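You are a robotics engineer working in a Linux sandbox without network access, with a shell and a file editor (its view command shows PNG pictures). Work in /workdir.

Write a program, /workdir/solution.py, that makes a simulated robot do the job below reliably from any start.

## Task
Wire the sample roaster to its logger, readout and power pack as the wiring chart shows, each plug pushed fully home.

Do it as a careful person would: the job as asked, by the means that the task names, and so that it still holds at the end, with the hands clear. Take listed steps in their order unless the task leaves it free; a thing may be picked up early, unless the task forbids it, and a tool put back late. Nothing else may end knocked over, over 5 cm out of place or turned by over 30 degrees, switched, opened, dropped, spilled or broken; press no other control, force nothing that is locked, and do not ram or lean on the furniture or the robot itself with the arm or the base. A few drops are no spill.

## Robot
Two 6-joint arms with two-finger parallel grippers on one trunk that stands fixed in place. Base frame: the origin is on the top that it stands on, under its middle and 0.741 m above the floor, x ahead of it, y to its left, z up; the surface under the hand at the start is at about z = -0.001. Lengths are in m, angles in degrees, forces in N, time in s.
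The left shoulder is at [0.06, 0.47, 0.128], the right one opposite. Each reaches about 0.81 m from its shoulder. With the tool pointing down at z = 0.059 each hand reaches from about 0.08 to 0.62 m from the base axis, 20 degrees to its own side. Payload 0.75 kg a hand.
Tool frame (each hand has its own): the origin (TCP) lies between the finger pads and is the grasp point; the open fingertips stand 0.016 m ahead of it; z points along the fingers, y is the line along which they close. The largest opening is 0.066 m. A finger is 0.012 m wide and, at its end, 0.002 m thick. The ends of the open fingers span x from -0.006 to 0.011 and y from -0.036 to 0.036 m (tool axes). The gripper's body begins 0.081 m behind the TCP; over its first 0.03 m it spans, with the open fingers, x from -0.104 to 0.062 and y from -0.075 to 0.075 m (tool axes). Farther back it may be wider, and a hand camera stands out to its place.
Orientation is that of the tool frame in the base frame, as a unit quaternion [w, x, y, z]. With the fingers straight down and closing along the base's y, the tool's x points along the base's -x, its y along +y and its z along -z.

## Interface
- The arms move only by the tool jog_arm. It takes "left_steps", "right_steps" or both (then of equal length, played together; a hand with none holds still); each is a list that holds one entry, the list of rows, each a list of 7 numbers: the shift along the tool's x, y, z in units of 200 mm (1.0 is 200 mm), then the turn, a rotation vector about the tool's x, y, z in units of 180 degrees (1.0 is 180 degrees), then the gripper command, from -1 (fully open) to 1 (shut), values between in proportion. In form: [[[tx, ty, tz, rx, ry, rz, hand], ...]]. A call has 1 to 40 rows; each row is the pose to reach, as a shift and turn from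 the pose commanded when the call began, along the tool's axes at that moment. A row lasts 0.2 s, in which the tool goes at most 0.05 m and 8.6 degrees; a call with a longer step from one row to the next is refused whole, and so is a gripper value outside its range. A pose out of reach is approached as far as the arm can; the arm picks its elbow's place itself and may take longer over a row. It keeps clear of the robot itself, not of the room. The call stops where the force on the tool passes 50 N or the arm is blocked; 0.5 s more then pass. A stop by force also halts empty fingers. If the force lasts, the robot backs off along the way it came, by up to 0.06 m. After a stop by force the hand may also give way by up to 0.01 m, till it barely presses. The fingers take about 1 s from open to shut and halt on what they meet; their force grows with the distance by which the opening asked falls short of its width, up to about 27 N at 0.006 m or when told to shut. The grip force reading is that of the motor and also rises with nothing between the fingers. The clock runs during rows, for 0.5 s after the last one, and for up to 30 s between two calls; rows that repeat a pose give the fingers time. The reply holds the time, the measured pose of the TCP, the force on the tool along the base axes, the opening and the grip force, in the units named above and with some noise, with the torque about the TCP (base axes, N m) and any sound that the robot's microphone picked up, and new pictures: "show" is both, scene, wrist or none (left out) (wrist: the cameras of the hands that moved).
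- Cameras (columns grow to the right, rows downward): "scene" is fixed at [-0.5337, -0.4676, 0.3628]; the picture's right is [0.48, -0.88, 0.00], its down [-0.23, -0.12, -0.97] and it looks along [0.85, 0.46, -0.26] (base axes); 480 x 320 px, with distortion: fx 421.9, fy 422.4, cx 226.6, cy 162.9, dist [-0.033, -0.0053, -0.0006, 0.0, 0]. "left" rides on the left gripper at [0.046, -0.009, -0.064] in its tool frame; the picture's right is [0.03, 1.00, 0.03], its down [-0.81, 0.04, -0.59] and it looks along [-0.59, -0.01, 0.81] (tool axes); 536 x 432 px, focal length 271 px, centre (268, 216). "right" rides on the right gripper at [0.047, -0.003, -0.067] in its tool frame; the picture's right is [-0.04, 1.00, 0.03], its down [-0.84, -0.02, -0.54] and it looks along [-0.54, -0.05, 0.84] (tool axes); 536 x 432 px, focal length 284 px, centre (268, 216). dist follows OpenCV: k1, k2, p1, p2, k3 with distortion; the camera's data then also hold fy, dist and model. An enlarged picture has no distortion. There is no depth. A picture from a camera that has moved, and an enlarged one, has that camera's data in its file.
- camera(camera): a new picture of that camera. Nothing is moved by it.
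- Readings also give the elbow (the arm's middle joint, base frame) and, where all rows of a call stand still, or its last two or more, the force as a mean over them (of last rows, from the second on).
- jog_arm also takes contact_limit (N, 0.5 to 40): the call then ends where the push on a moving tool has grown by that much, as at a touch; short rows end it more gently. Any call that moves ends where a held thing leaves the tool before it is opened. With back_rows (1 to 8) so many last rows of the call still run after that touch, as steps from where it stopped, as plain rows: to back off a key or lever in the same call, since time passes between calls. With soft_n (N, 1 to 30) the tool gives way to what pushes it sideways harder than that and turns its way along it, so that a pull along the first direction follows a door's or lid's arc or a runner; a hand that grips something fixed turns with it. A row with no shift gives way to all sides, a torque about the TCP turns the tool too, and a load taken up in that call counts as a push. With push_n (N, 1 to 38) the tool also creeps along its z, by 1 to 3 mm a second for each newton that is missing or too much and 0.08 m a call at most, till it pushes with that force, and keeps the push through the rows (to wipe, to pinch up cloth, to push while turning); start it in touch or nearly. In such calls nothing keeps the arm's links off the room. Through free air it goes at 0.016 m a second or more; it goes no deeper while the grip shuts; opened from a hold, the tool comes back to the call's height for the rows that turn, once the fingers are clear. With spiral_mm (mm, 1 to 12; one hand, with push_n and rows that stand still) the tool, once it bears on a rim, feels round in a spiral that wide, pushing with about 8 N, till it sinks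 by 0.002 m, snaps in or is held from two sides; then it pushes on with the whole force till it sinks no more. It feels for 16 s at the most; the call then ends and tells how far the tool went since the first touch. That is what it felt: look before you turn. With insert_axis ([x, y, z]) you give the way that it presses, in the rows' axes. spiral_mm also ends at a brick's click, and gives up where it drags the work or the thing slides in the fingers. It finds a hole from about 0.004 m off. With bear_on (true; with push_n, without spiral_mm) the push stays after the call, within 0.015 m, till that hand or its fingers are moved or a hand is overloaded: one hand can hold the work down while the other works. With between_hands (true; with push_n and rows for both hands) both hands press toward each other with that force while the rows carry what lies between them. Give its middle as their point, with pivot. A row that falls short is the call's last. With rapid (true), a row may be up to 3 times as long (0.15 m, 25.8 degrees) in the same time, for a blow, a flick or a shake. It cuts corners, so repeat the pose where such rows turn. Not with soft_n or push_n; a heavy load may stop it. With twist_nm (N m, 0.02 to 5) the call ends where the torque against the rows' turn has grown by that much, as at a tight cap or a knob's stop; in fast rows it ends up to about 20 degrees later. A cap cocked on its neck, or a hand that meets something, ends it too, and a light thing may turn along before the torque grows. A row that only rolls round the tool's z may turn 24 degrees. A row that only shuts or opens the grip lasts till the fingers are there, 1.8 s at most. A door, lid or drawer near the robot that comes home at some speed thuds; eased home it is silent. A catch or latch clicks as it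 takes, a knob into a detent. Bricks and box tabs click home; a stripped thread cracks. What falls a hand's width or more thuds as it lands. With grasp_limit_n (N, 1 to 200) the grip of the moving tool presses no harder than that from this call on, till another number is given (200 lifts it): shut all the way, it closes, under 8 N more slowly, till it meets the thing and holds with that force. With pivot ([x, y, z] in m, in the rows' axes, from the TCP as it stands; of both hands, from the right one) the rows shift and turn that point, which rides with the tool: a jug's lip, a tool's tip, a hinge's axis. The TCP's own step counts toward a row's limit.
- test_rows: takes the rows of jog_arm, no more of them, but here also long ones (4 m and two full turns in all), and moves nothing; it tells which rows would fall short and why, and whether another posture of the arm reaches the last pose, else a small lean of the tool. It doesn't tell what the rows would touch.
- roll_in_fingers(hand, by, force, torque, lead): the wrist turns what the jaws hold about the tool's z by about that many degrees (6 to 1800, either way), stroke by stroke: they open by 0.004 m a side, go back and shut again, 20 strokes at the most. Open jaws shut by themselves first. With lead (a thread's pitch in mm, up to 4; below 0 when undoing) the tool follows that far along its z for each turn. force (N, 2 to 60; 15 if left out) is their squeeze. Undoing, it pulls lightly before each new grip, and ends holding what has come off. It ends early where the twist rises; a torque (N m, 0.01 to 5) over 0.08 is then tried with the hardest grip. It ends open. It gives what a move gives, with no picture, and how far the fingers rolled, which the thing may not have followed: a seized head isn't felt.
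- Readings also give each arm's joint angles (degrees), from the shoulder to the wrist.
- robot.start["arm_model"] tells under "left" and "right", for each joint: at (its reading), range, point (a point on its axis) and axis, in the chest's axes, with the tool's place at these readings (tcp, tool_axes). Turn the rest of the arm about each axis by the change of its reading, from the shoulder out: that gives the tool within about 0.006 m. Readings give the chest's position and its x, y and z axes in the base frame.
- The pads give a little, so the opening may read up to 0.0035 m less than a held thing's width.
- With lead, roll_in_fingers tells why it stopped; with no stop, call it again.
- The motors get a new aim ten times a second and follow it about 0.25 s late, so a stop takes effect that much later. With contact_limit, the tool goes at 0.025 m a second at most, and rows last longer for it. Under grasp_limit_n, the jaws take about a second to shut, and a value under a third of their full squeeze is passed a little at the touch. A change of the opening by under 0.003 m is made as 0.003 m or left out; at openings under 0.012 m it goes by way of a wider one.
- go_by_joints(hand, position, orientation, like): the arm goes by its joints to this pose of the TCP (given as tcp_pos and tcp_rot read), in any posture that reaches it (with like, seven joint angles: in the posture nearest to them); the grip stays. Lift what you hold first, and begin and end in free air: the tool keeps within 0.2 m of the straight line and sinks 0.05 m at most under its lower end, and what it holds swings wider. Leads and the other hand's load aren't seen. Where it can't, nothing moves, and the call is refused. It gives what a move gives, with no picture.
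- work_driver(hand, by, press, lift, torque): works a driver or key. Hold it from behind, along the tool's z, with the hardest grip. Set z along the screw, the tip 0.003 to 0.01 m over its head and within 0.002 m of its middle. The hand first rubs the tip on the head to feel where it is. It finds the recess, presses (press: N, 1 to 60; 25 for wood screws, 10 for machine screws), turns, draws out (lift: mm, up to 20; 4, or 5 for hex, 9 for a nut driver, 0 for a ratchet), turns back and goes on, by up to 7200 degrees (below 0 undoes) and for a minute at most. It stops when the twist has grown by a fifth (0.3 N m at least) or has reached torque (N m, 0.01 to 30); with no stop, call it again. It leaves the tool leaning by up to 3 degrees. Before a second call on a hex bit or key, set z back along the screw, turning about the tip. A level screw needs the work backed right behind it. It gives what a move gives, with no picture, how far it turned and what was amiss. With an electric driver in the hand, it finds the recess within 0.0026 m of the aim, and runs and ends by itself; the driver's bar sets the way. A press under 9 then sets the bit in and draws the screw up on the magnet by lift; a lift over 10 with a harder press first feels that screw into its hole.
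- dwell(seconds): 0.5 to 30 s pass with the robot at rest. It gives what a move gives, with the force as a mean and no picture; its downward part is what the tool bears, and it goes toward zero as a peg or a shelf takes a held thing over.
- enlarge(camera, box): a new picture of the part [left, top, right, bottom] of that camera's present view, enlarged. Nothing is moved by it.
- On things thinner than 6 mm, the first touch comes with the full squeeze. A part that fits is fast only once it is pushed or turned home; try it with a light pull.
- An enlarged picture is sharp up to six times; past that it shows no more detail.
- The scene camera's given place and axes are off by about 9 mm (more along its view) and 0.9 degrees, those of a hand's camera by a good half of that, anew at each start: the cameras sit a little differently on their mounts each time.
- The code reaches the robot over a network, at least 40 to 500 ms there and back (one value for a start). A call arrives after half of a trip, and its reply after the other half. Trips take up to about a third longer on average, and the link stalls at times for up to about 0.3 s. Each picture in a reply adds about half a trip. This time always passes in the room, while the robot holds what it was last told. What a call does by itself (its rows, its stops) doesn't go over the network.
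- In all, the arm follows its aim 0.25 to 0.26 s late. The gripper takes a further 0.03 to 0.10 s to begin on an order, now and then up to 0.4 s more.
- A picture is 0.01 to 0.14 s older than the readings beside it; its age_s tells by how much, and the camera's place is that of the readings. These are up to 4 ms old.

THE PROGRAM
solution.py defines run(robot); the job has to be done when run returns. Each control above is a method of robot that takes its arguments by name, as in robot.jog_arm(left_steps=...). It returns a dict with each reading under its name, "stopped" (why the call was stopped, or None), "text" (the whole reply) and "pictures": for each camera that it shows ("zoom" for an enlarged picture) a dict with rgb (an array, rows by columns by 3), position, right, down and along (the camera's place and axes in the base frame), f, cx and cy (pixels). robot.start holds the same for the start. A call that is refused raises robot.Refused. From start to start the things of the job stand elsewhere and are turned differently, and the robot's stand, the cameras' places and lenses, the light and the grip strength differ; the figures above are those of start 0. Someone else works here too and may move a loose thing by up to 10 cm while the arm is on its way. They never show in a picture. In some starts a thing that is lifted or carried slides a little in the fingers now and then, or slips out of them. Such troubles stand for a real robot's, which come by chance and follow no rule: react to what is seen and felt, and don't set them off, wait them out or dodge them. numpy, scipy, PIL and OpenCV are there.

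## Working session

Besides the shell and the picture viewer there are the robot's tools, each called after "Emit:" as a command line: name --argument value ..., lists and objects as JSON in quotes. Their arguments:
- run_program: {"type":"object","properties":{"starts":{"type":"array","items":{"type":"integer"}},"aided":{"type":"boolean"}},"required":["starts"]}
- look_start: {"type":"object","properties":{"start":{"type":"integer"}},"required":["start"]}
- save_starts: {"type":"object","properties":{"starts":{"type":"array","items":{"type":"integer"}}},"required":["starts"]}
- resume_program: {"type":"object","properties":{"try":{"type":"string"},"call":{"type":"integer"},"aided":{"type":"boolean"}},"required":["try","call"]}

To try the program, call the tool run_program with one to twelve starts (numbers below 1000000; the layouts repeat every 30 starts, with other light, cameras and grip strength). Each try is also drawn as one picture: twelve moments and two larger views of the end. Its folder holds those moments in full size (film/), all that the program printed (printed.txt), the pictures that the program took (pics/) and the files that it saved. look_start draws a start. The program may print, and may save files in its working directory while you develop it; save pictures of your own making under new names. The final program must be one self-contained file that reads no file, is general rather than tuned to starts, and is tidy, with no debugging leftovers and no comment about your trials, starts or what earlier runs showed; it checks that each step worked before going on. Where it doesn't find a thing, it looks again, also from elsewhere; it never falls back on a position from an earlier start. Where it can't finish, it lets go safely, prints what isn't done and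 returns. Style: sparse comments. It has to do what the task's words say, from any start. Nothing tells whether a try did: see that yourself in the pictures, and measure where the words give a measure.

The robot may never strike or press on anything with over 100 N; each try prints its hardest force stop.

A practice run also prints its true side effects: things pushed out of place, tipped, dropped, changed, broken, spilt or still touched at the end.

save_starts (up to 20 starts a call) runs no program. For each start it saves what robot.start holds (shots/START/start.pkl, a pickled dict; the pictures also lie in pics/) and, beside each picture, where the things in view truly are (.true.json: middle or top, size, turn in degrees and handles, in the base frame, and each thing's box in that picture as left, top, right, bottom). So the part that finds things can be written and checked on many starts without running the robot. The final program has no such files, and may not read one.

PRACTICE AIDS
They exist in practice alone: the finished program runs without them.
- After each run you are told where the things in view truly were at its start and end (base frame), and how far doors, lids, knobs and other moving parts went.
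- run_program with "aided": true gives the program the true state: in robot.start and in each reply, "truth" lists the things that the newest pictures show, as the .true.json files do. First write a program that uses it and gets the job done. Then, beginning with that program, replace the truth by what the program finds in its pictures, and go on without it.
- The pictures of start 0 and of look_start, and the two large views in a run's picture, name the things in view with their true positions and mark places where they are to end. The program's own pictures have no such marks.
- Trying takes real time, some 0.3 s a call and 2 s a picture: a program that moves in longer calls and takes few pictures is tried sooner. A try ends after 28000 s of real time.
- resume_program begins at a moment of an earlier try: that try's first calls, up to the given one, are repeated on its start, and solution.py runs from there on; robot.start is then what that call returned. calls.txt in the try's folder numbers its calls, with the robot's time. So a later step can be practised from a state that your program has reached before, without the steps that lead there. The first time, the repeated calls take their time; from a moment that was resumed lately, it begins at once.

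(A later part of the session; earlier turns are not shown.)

View /workdir/tmp/m1.png

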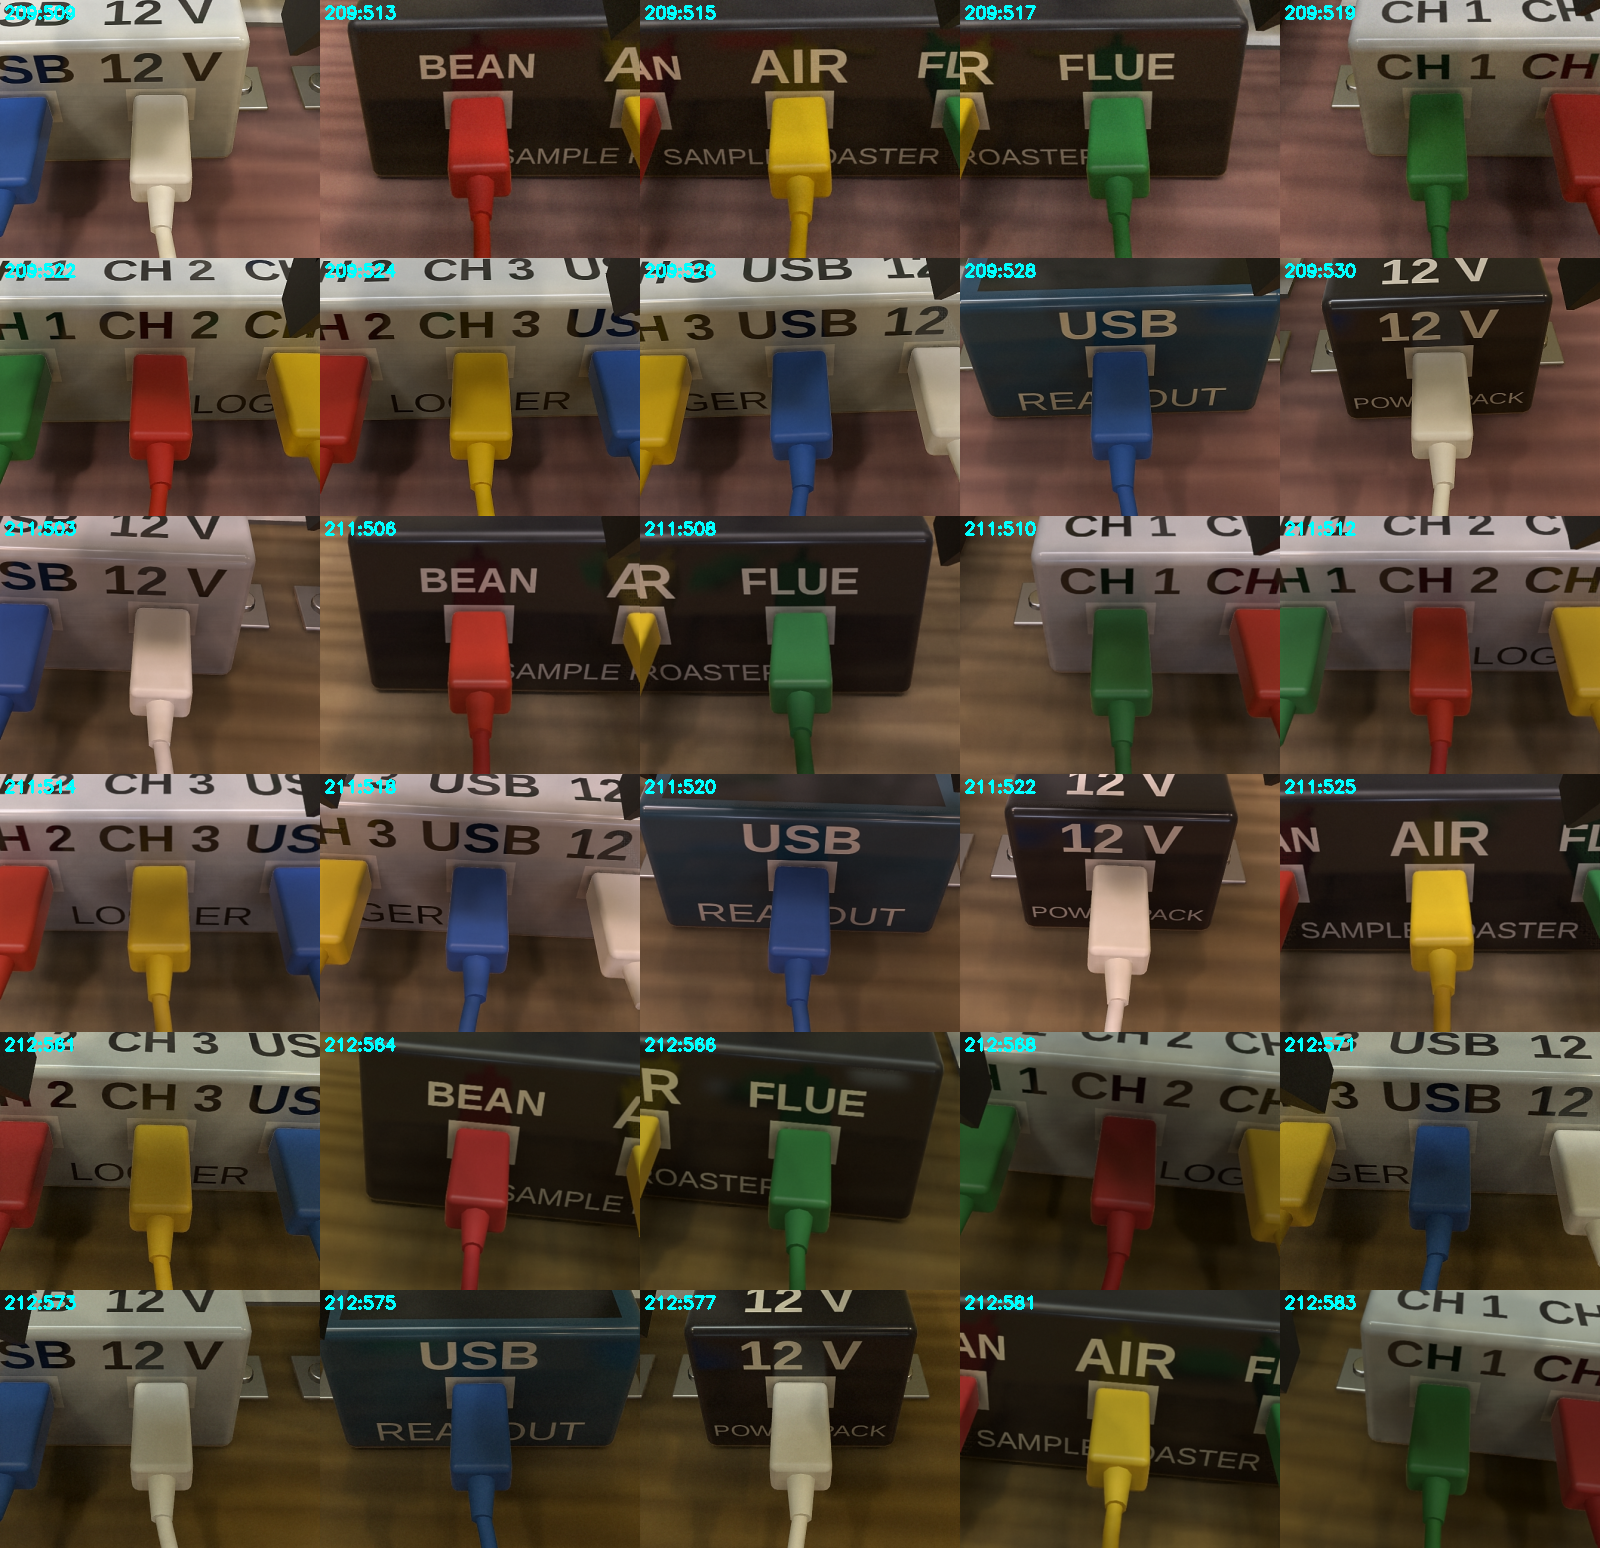

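View /workdir/tmp/m2.png

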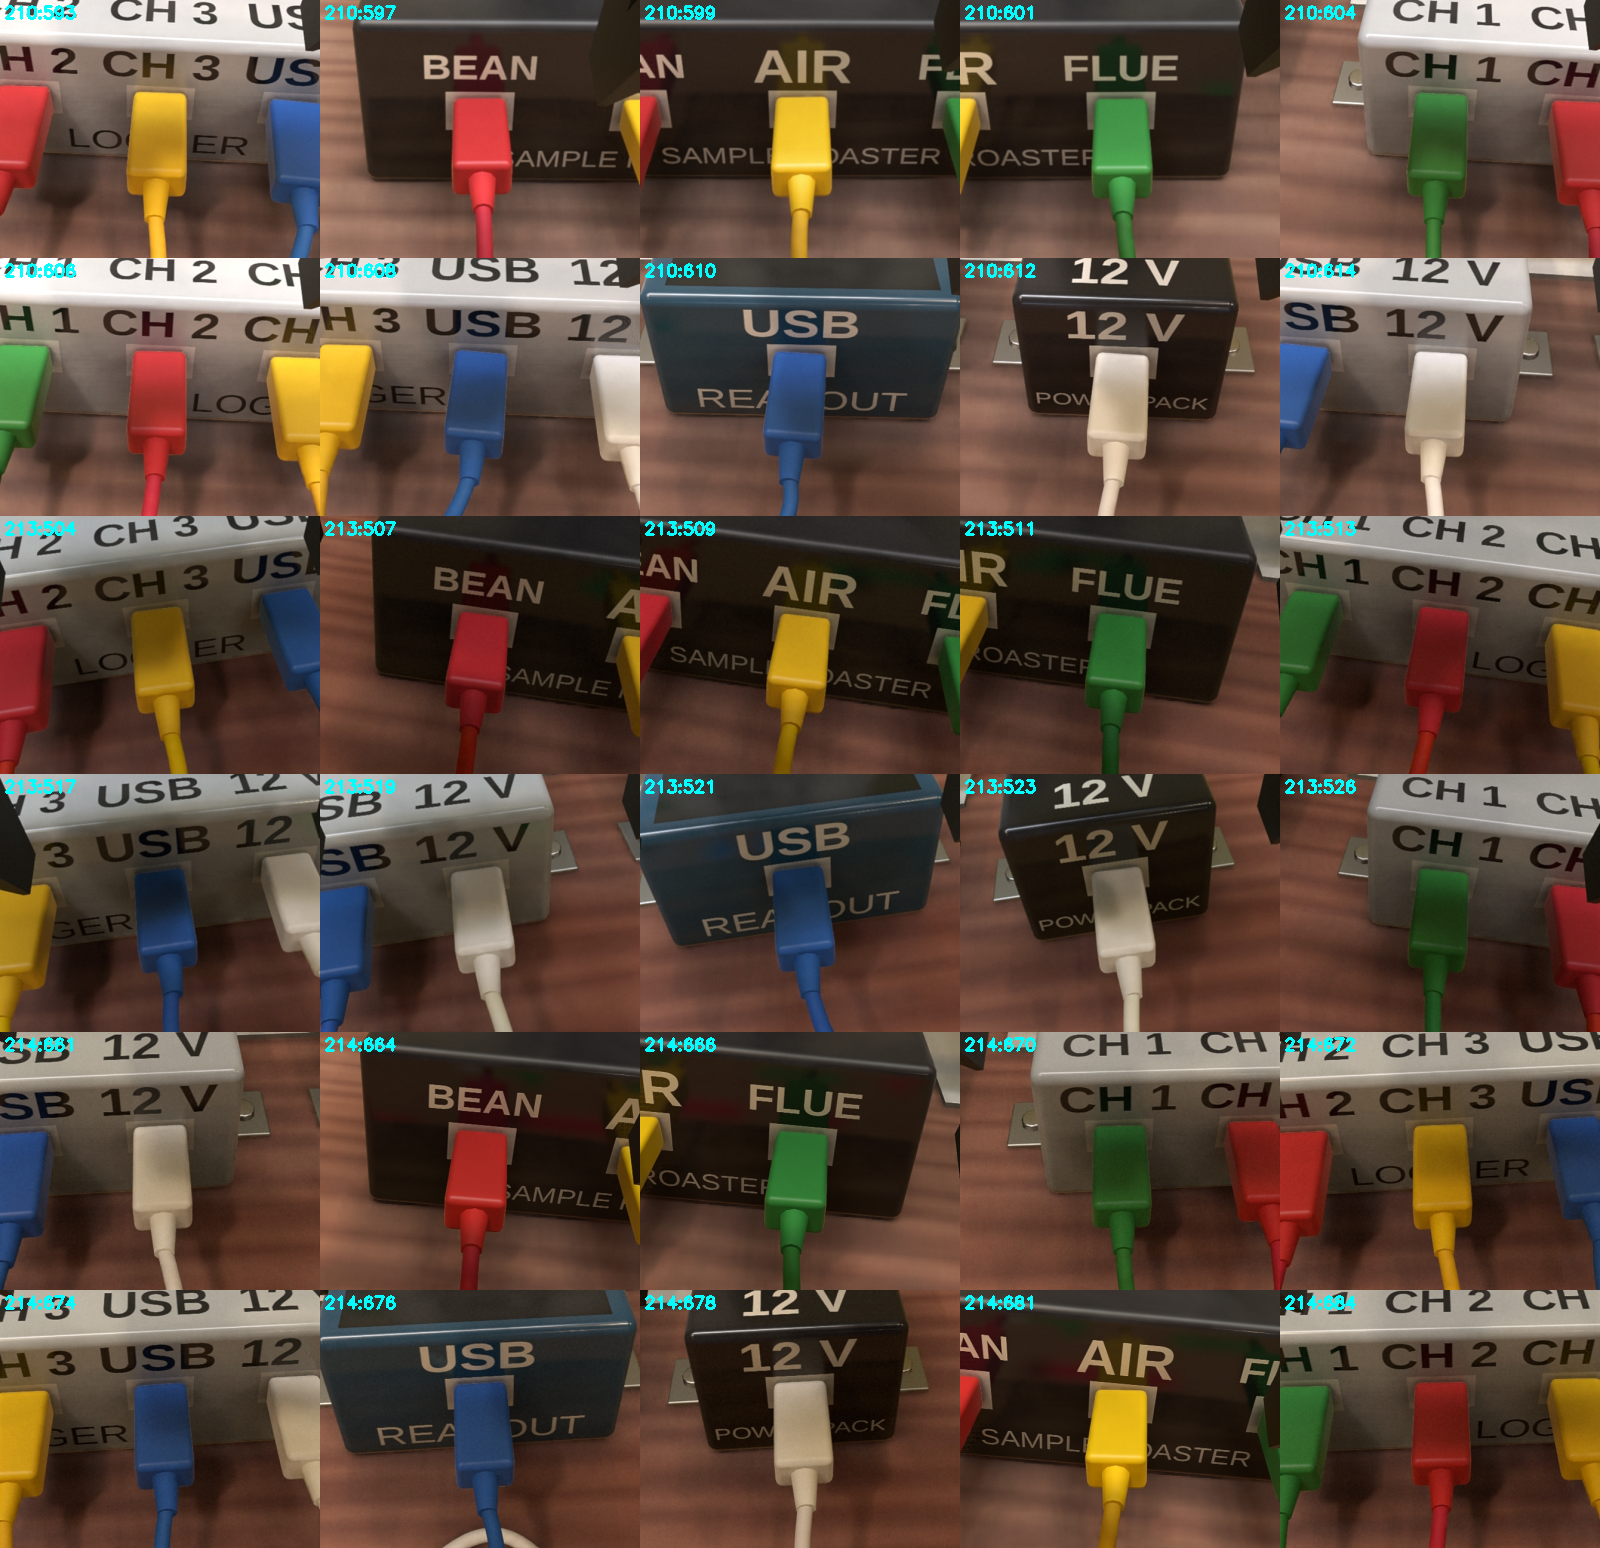

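View /workdir/runs/028_start210/film.png

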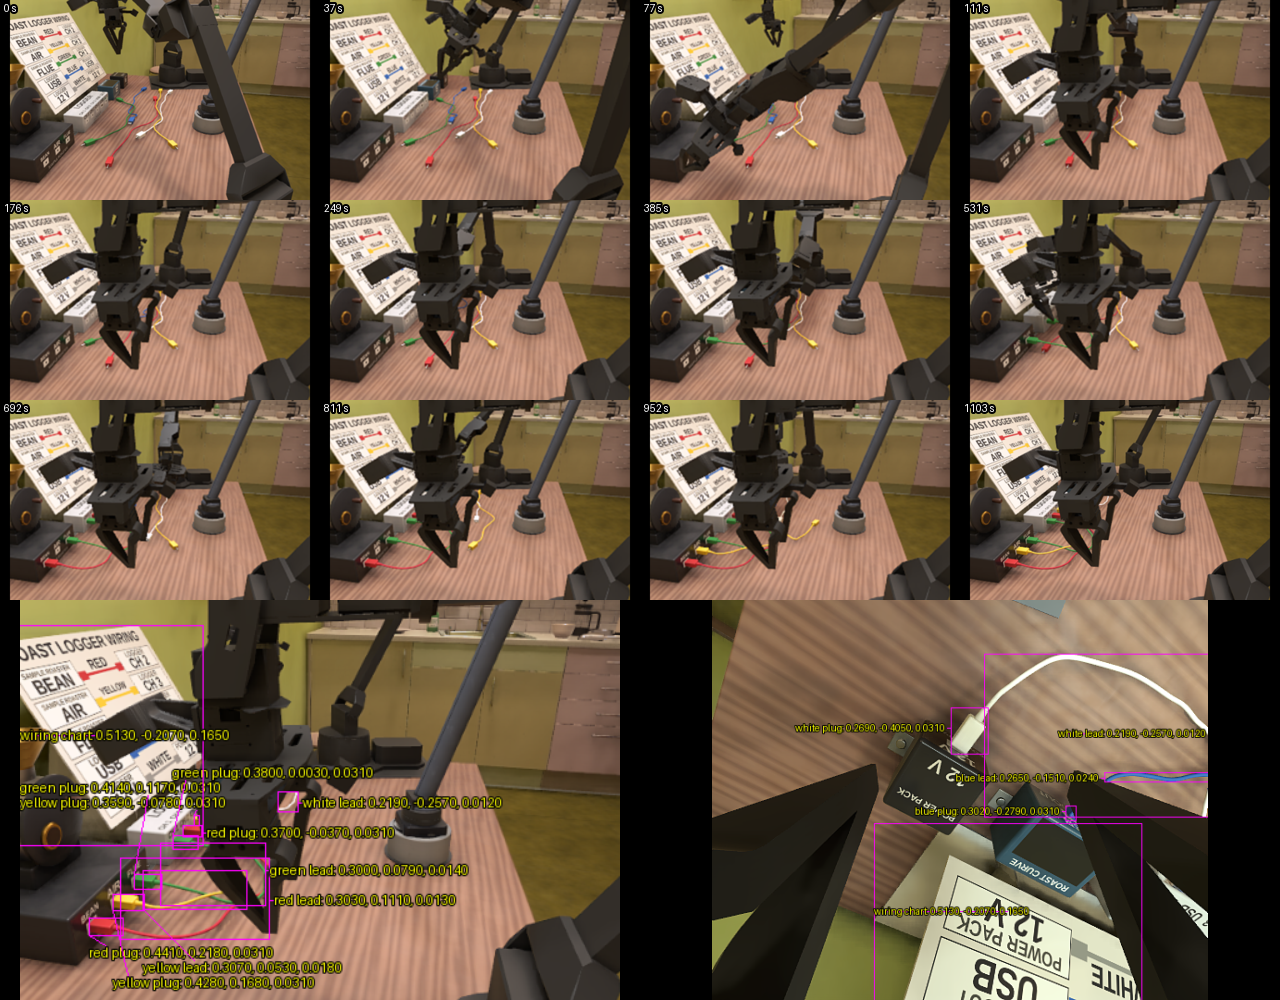

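```bash
cd /workdir; cat > tmp/wide.py <<'E'
import sys,glob,cv2,numpy as np
F=sorted([f for f in glob.glob(f'runs/{sys.argv[1]}/pics/*.png') if 'zoom' not in f and 'scene' not in f],key=lambda f:int(f.split('/')[-1].split('_')[0]))[-int(sys.argv[2]):]
ims=[]
for f in F:
    im=np.ascontiguousarray(cv2.imread(f)[::-1,::-1]); im=cv2.resize(im,(536,432)); cv2.putText(im,f.split('/')[-1],(4,20),0,0.6,(255,255,0),2); ims.append(im)
cv2.imwrite('tmp/m.png',np.vstack([np.hstack(ims[k:k+3]) for k in range(0,len(ims),3)]))
E
python3 tmp/wide.py 028_start210 6; python3 tmp/lint.py solution.py; for d in runs/02[678]_*; do cmp -s $d/solution.py solution.py || echo differs $d; done; grep -nE "open\(|pickle|truth|imwrite|np\.save|np\.load" solution.py
```

```text
unused in rake {'socket'}
unused in pinch {'socket'}
undefined set()
1976                 print(f'Not done: the {socket.colour} plug for socket {number} from the left {state}.')
1983         print(f'Nothing is wired: {trouble}.')
```

View /workdir/tmp/m.png

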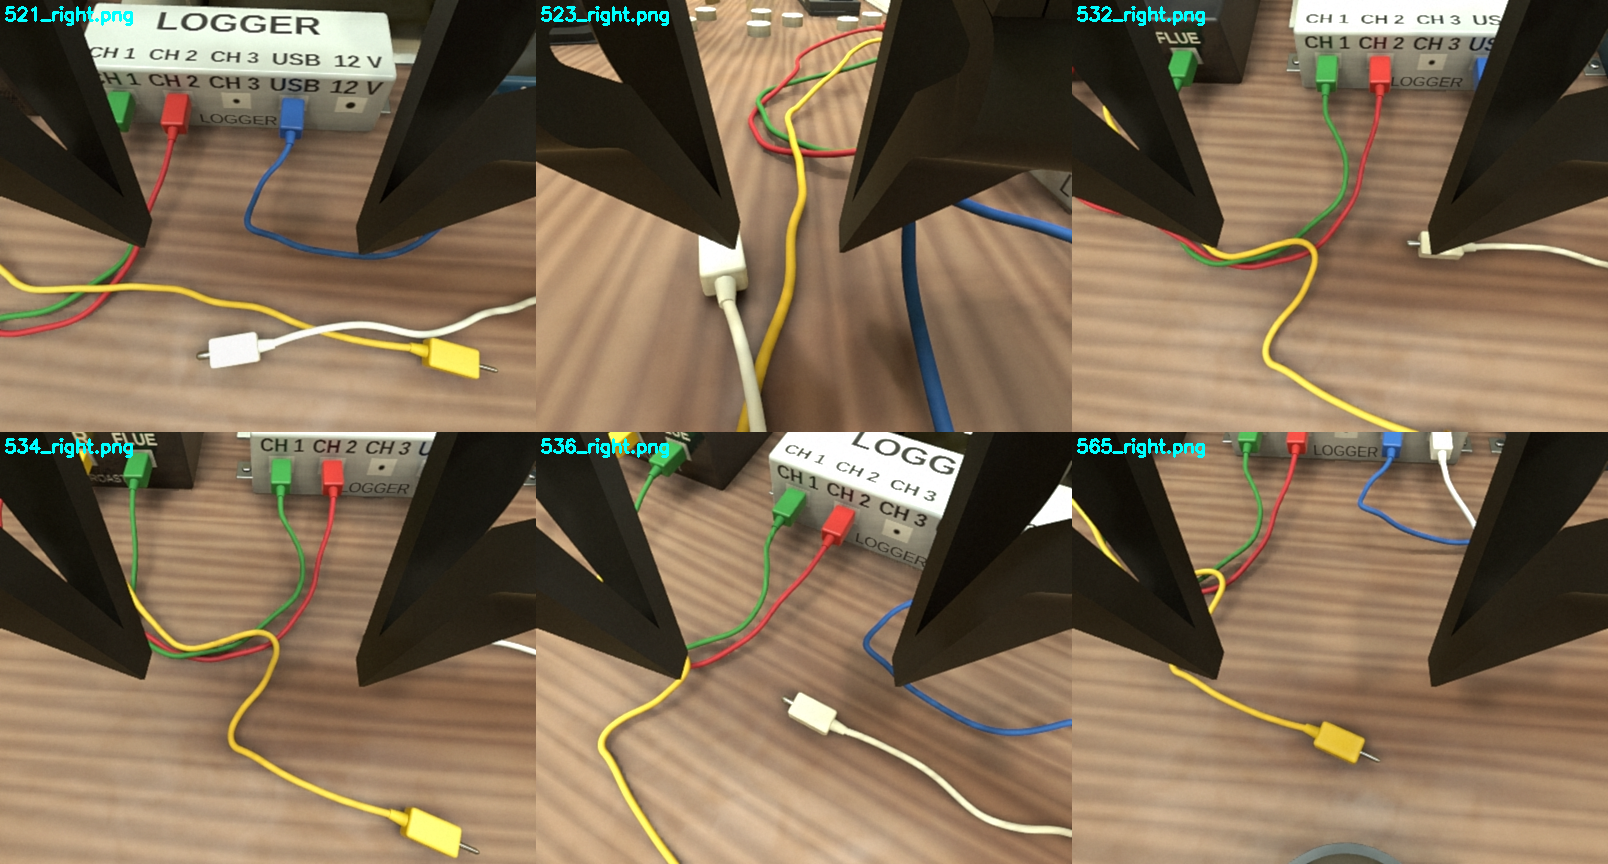

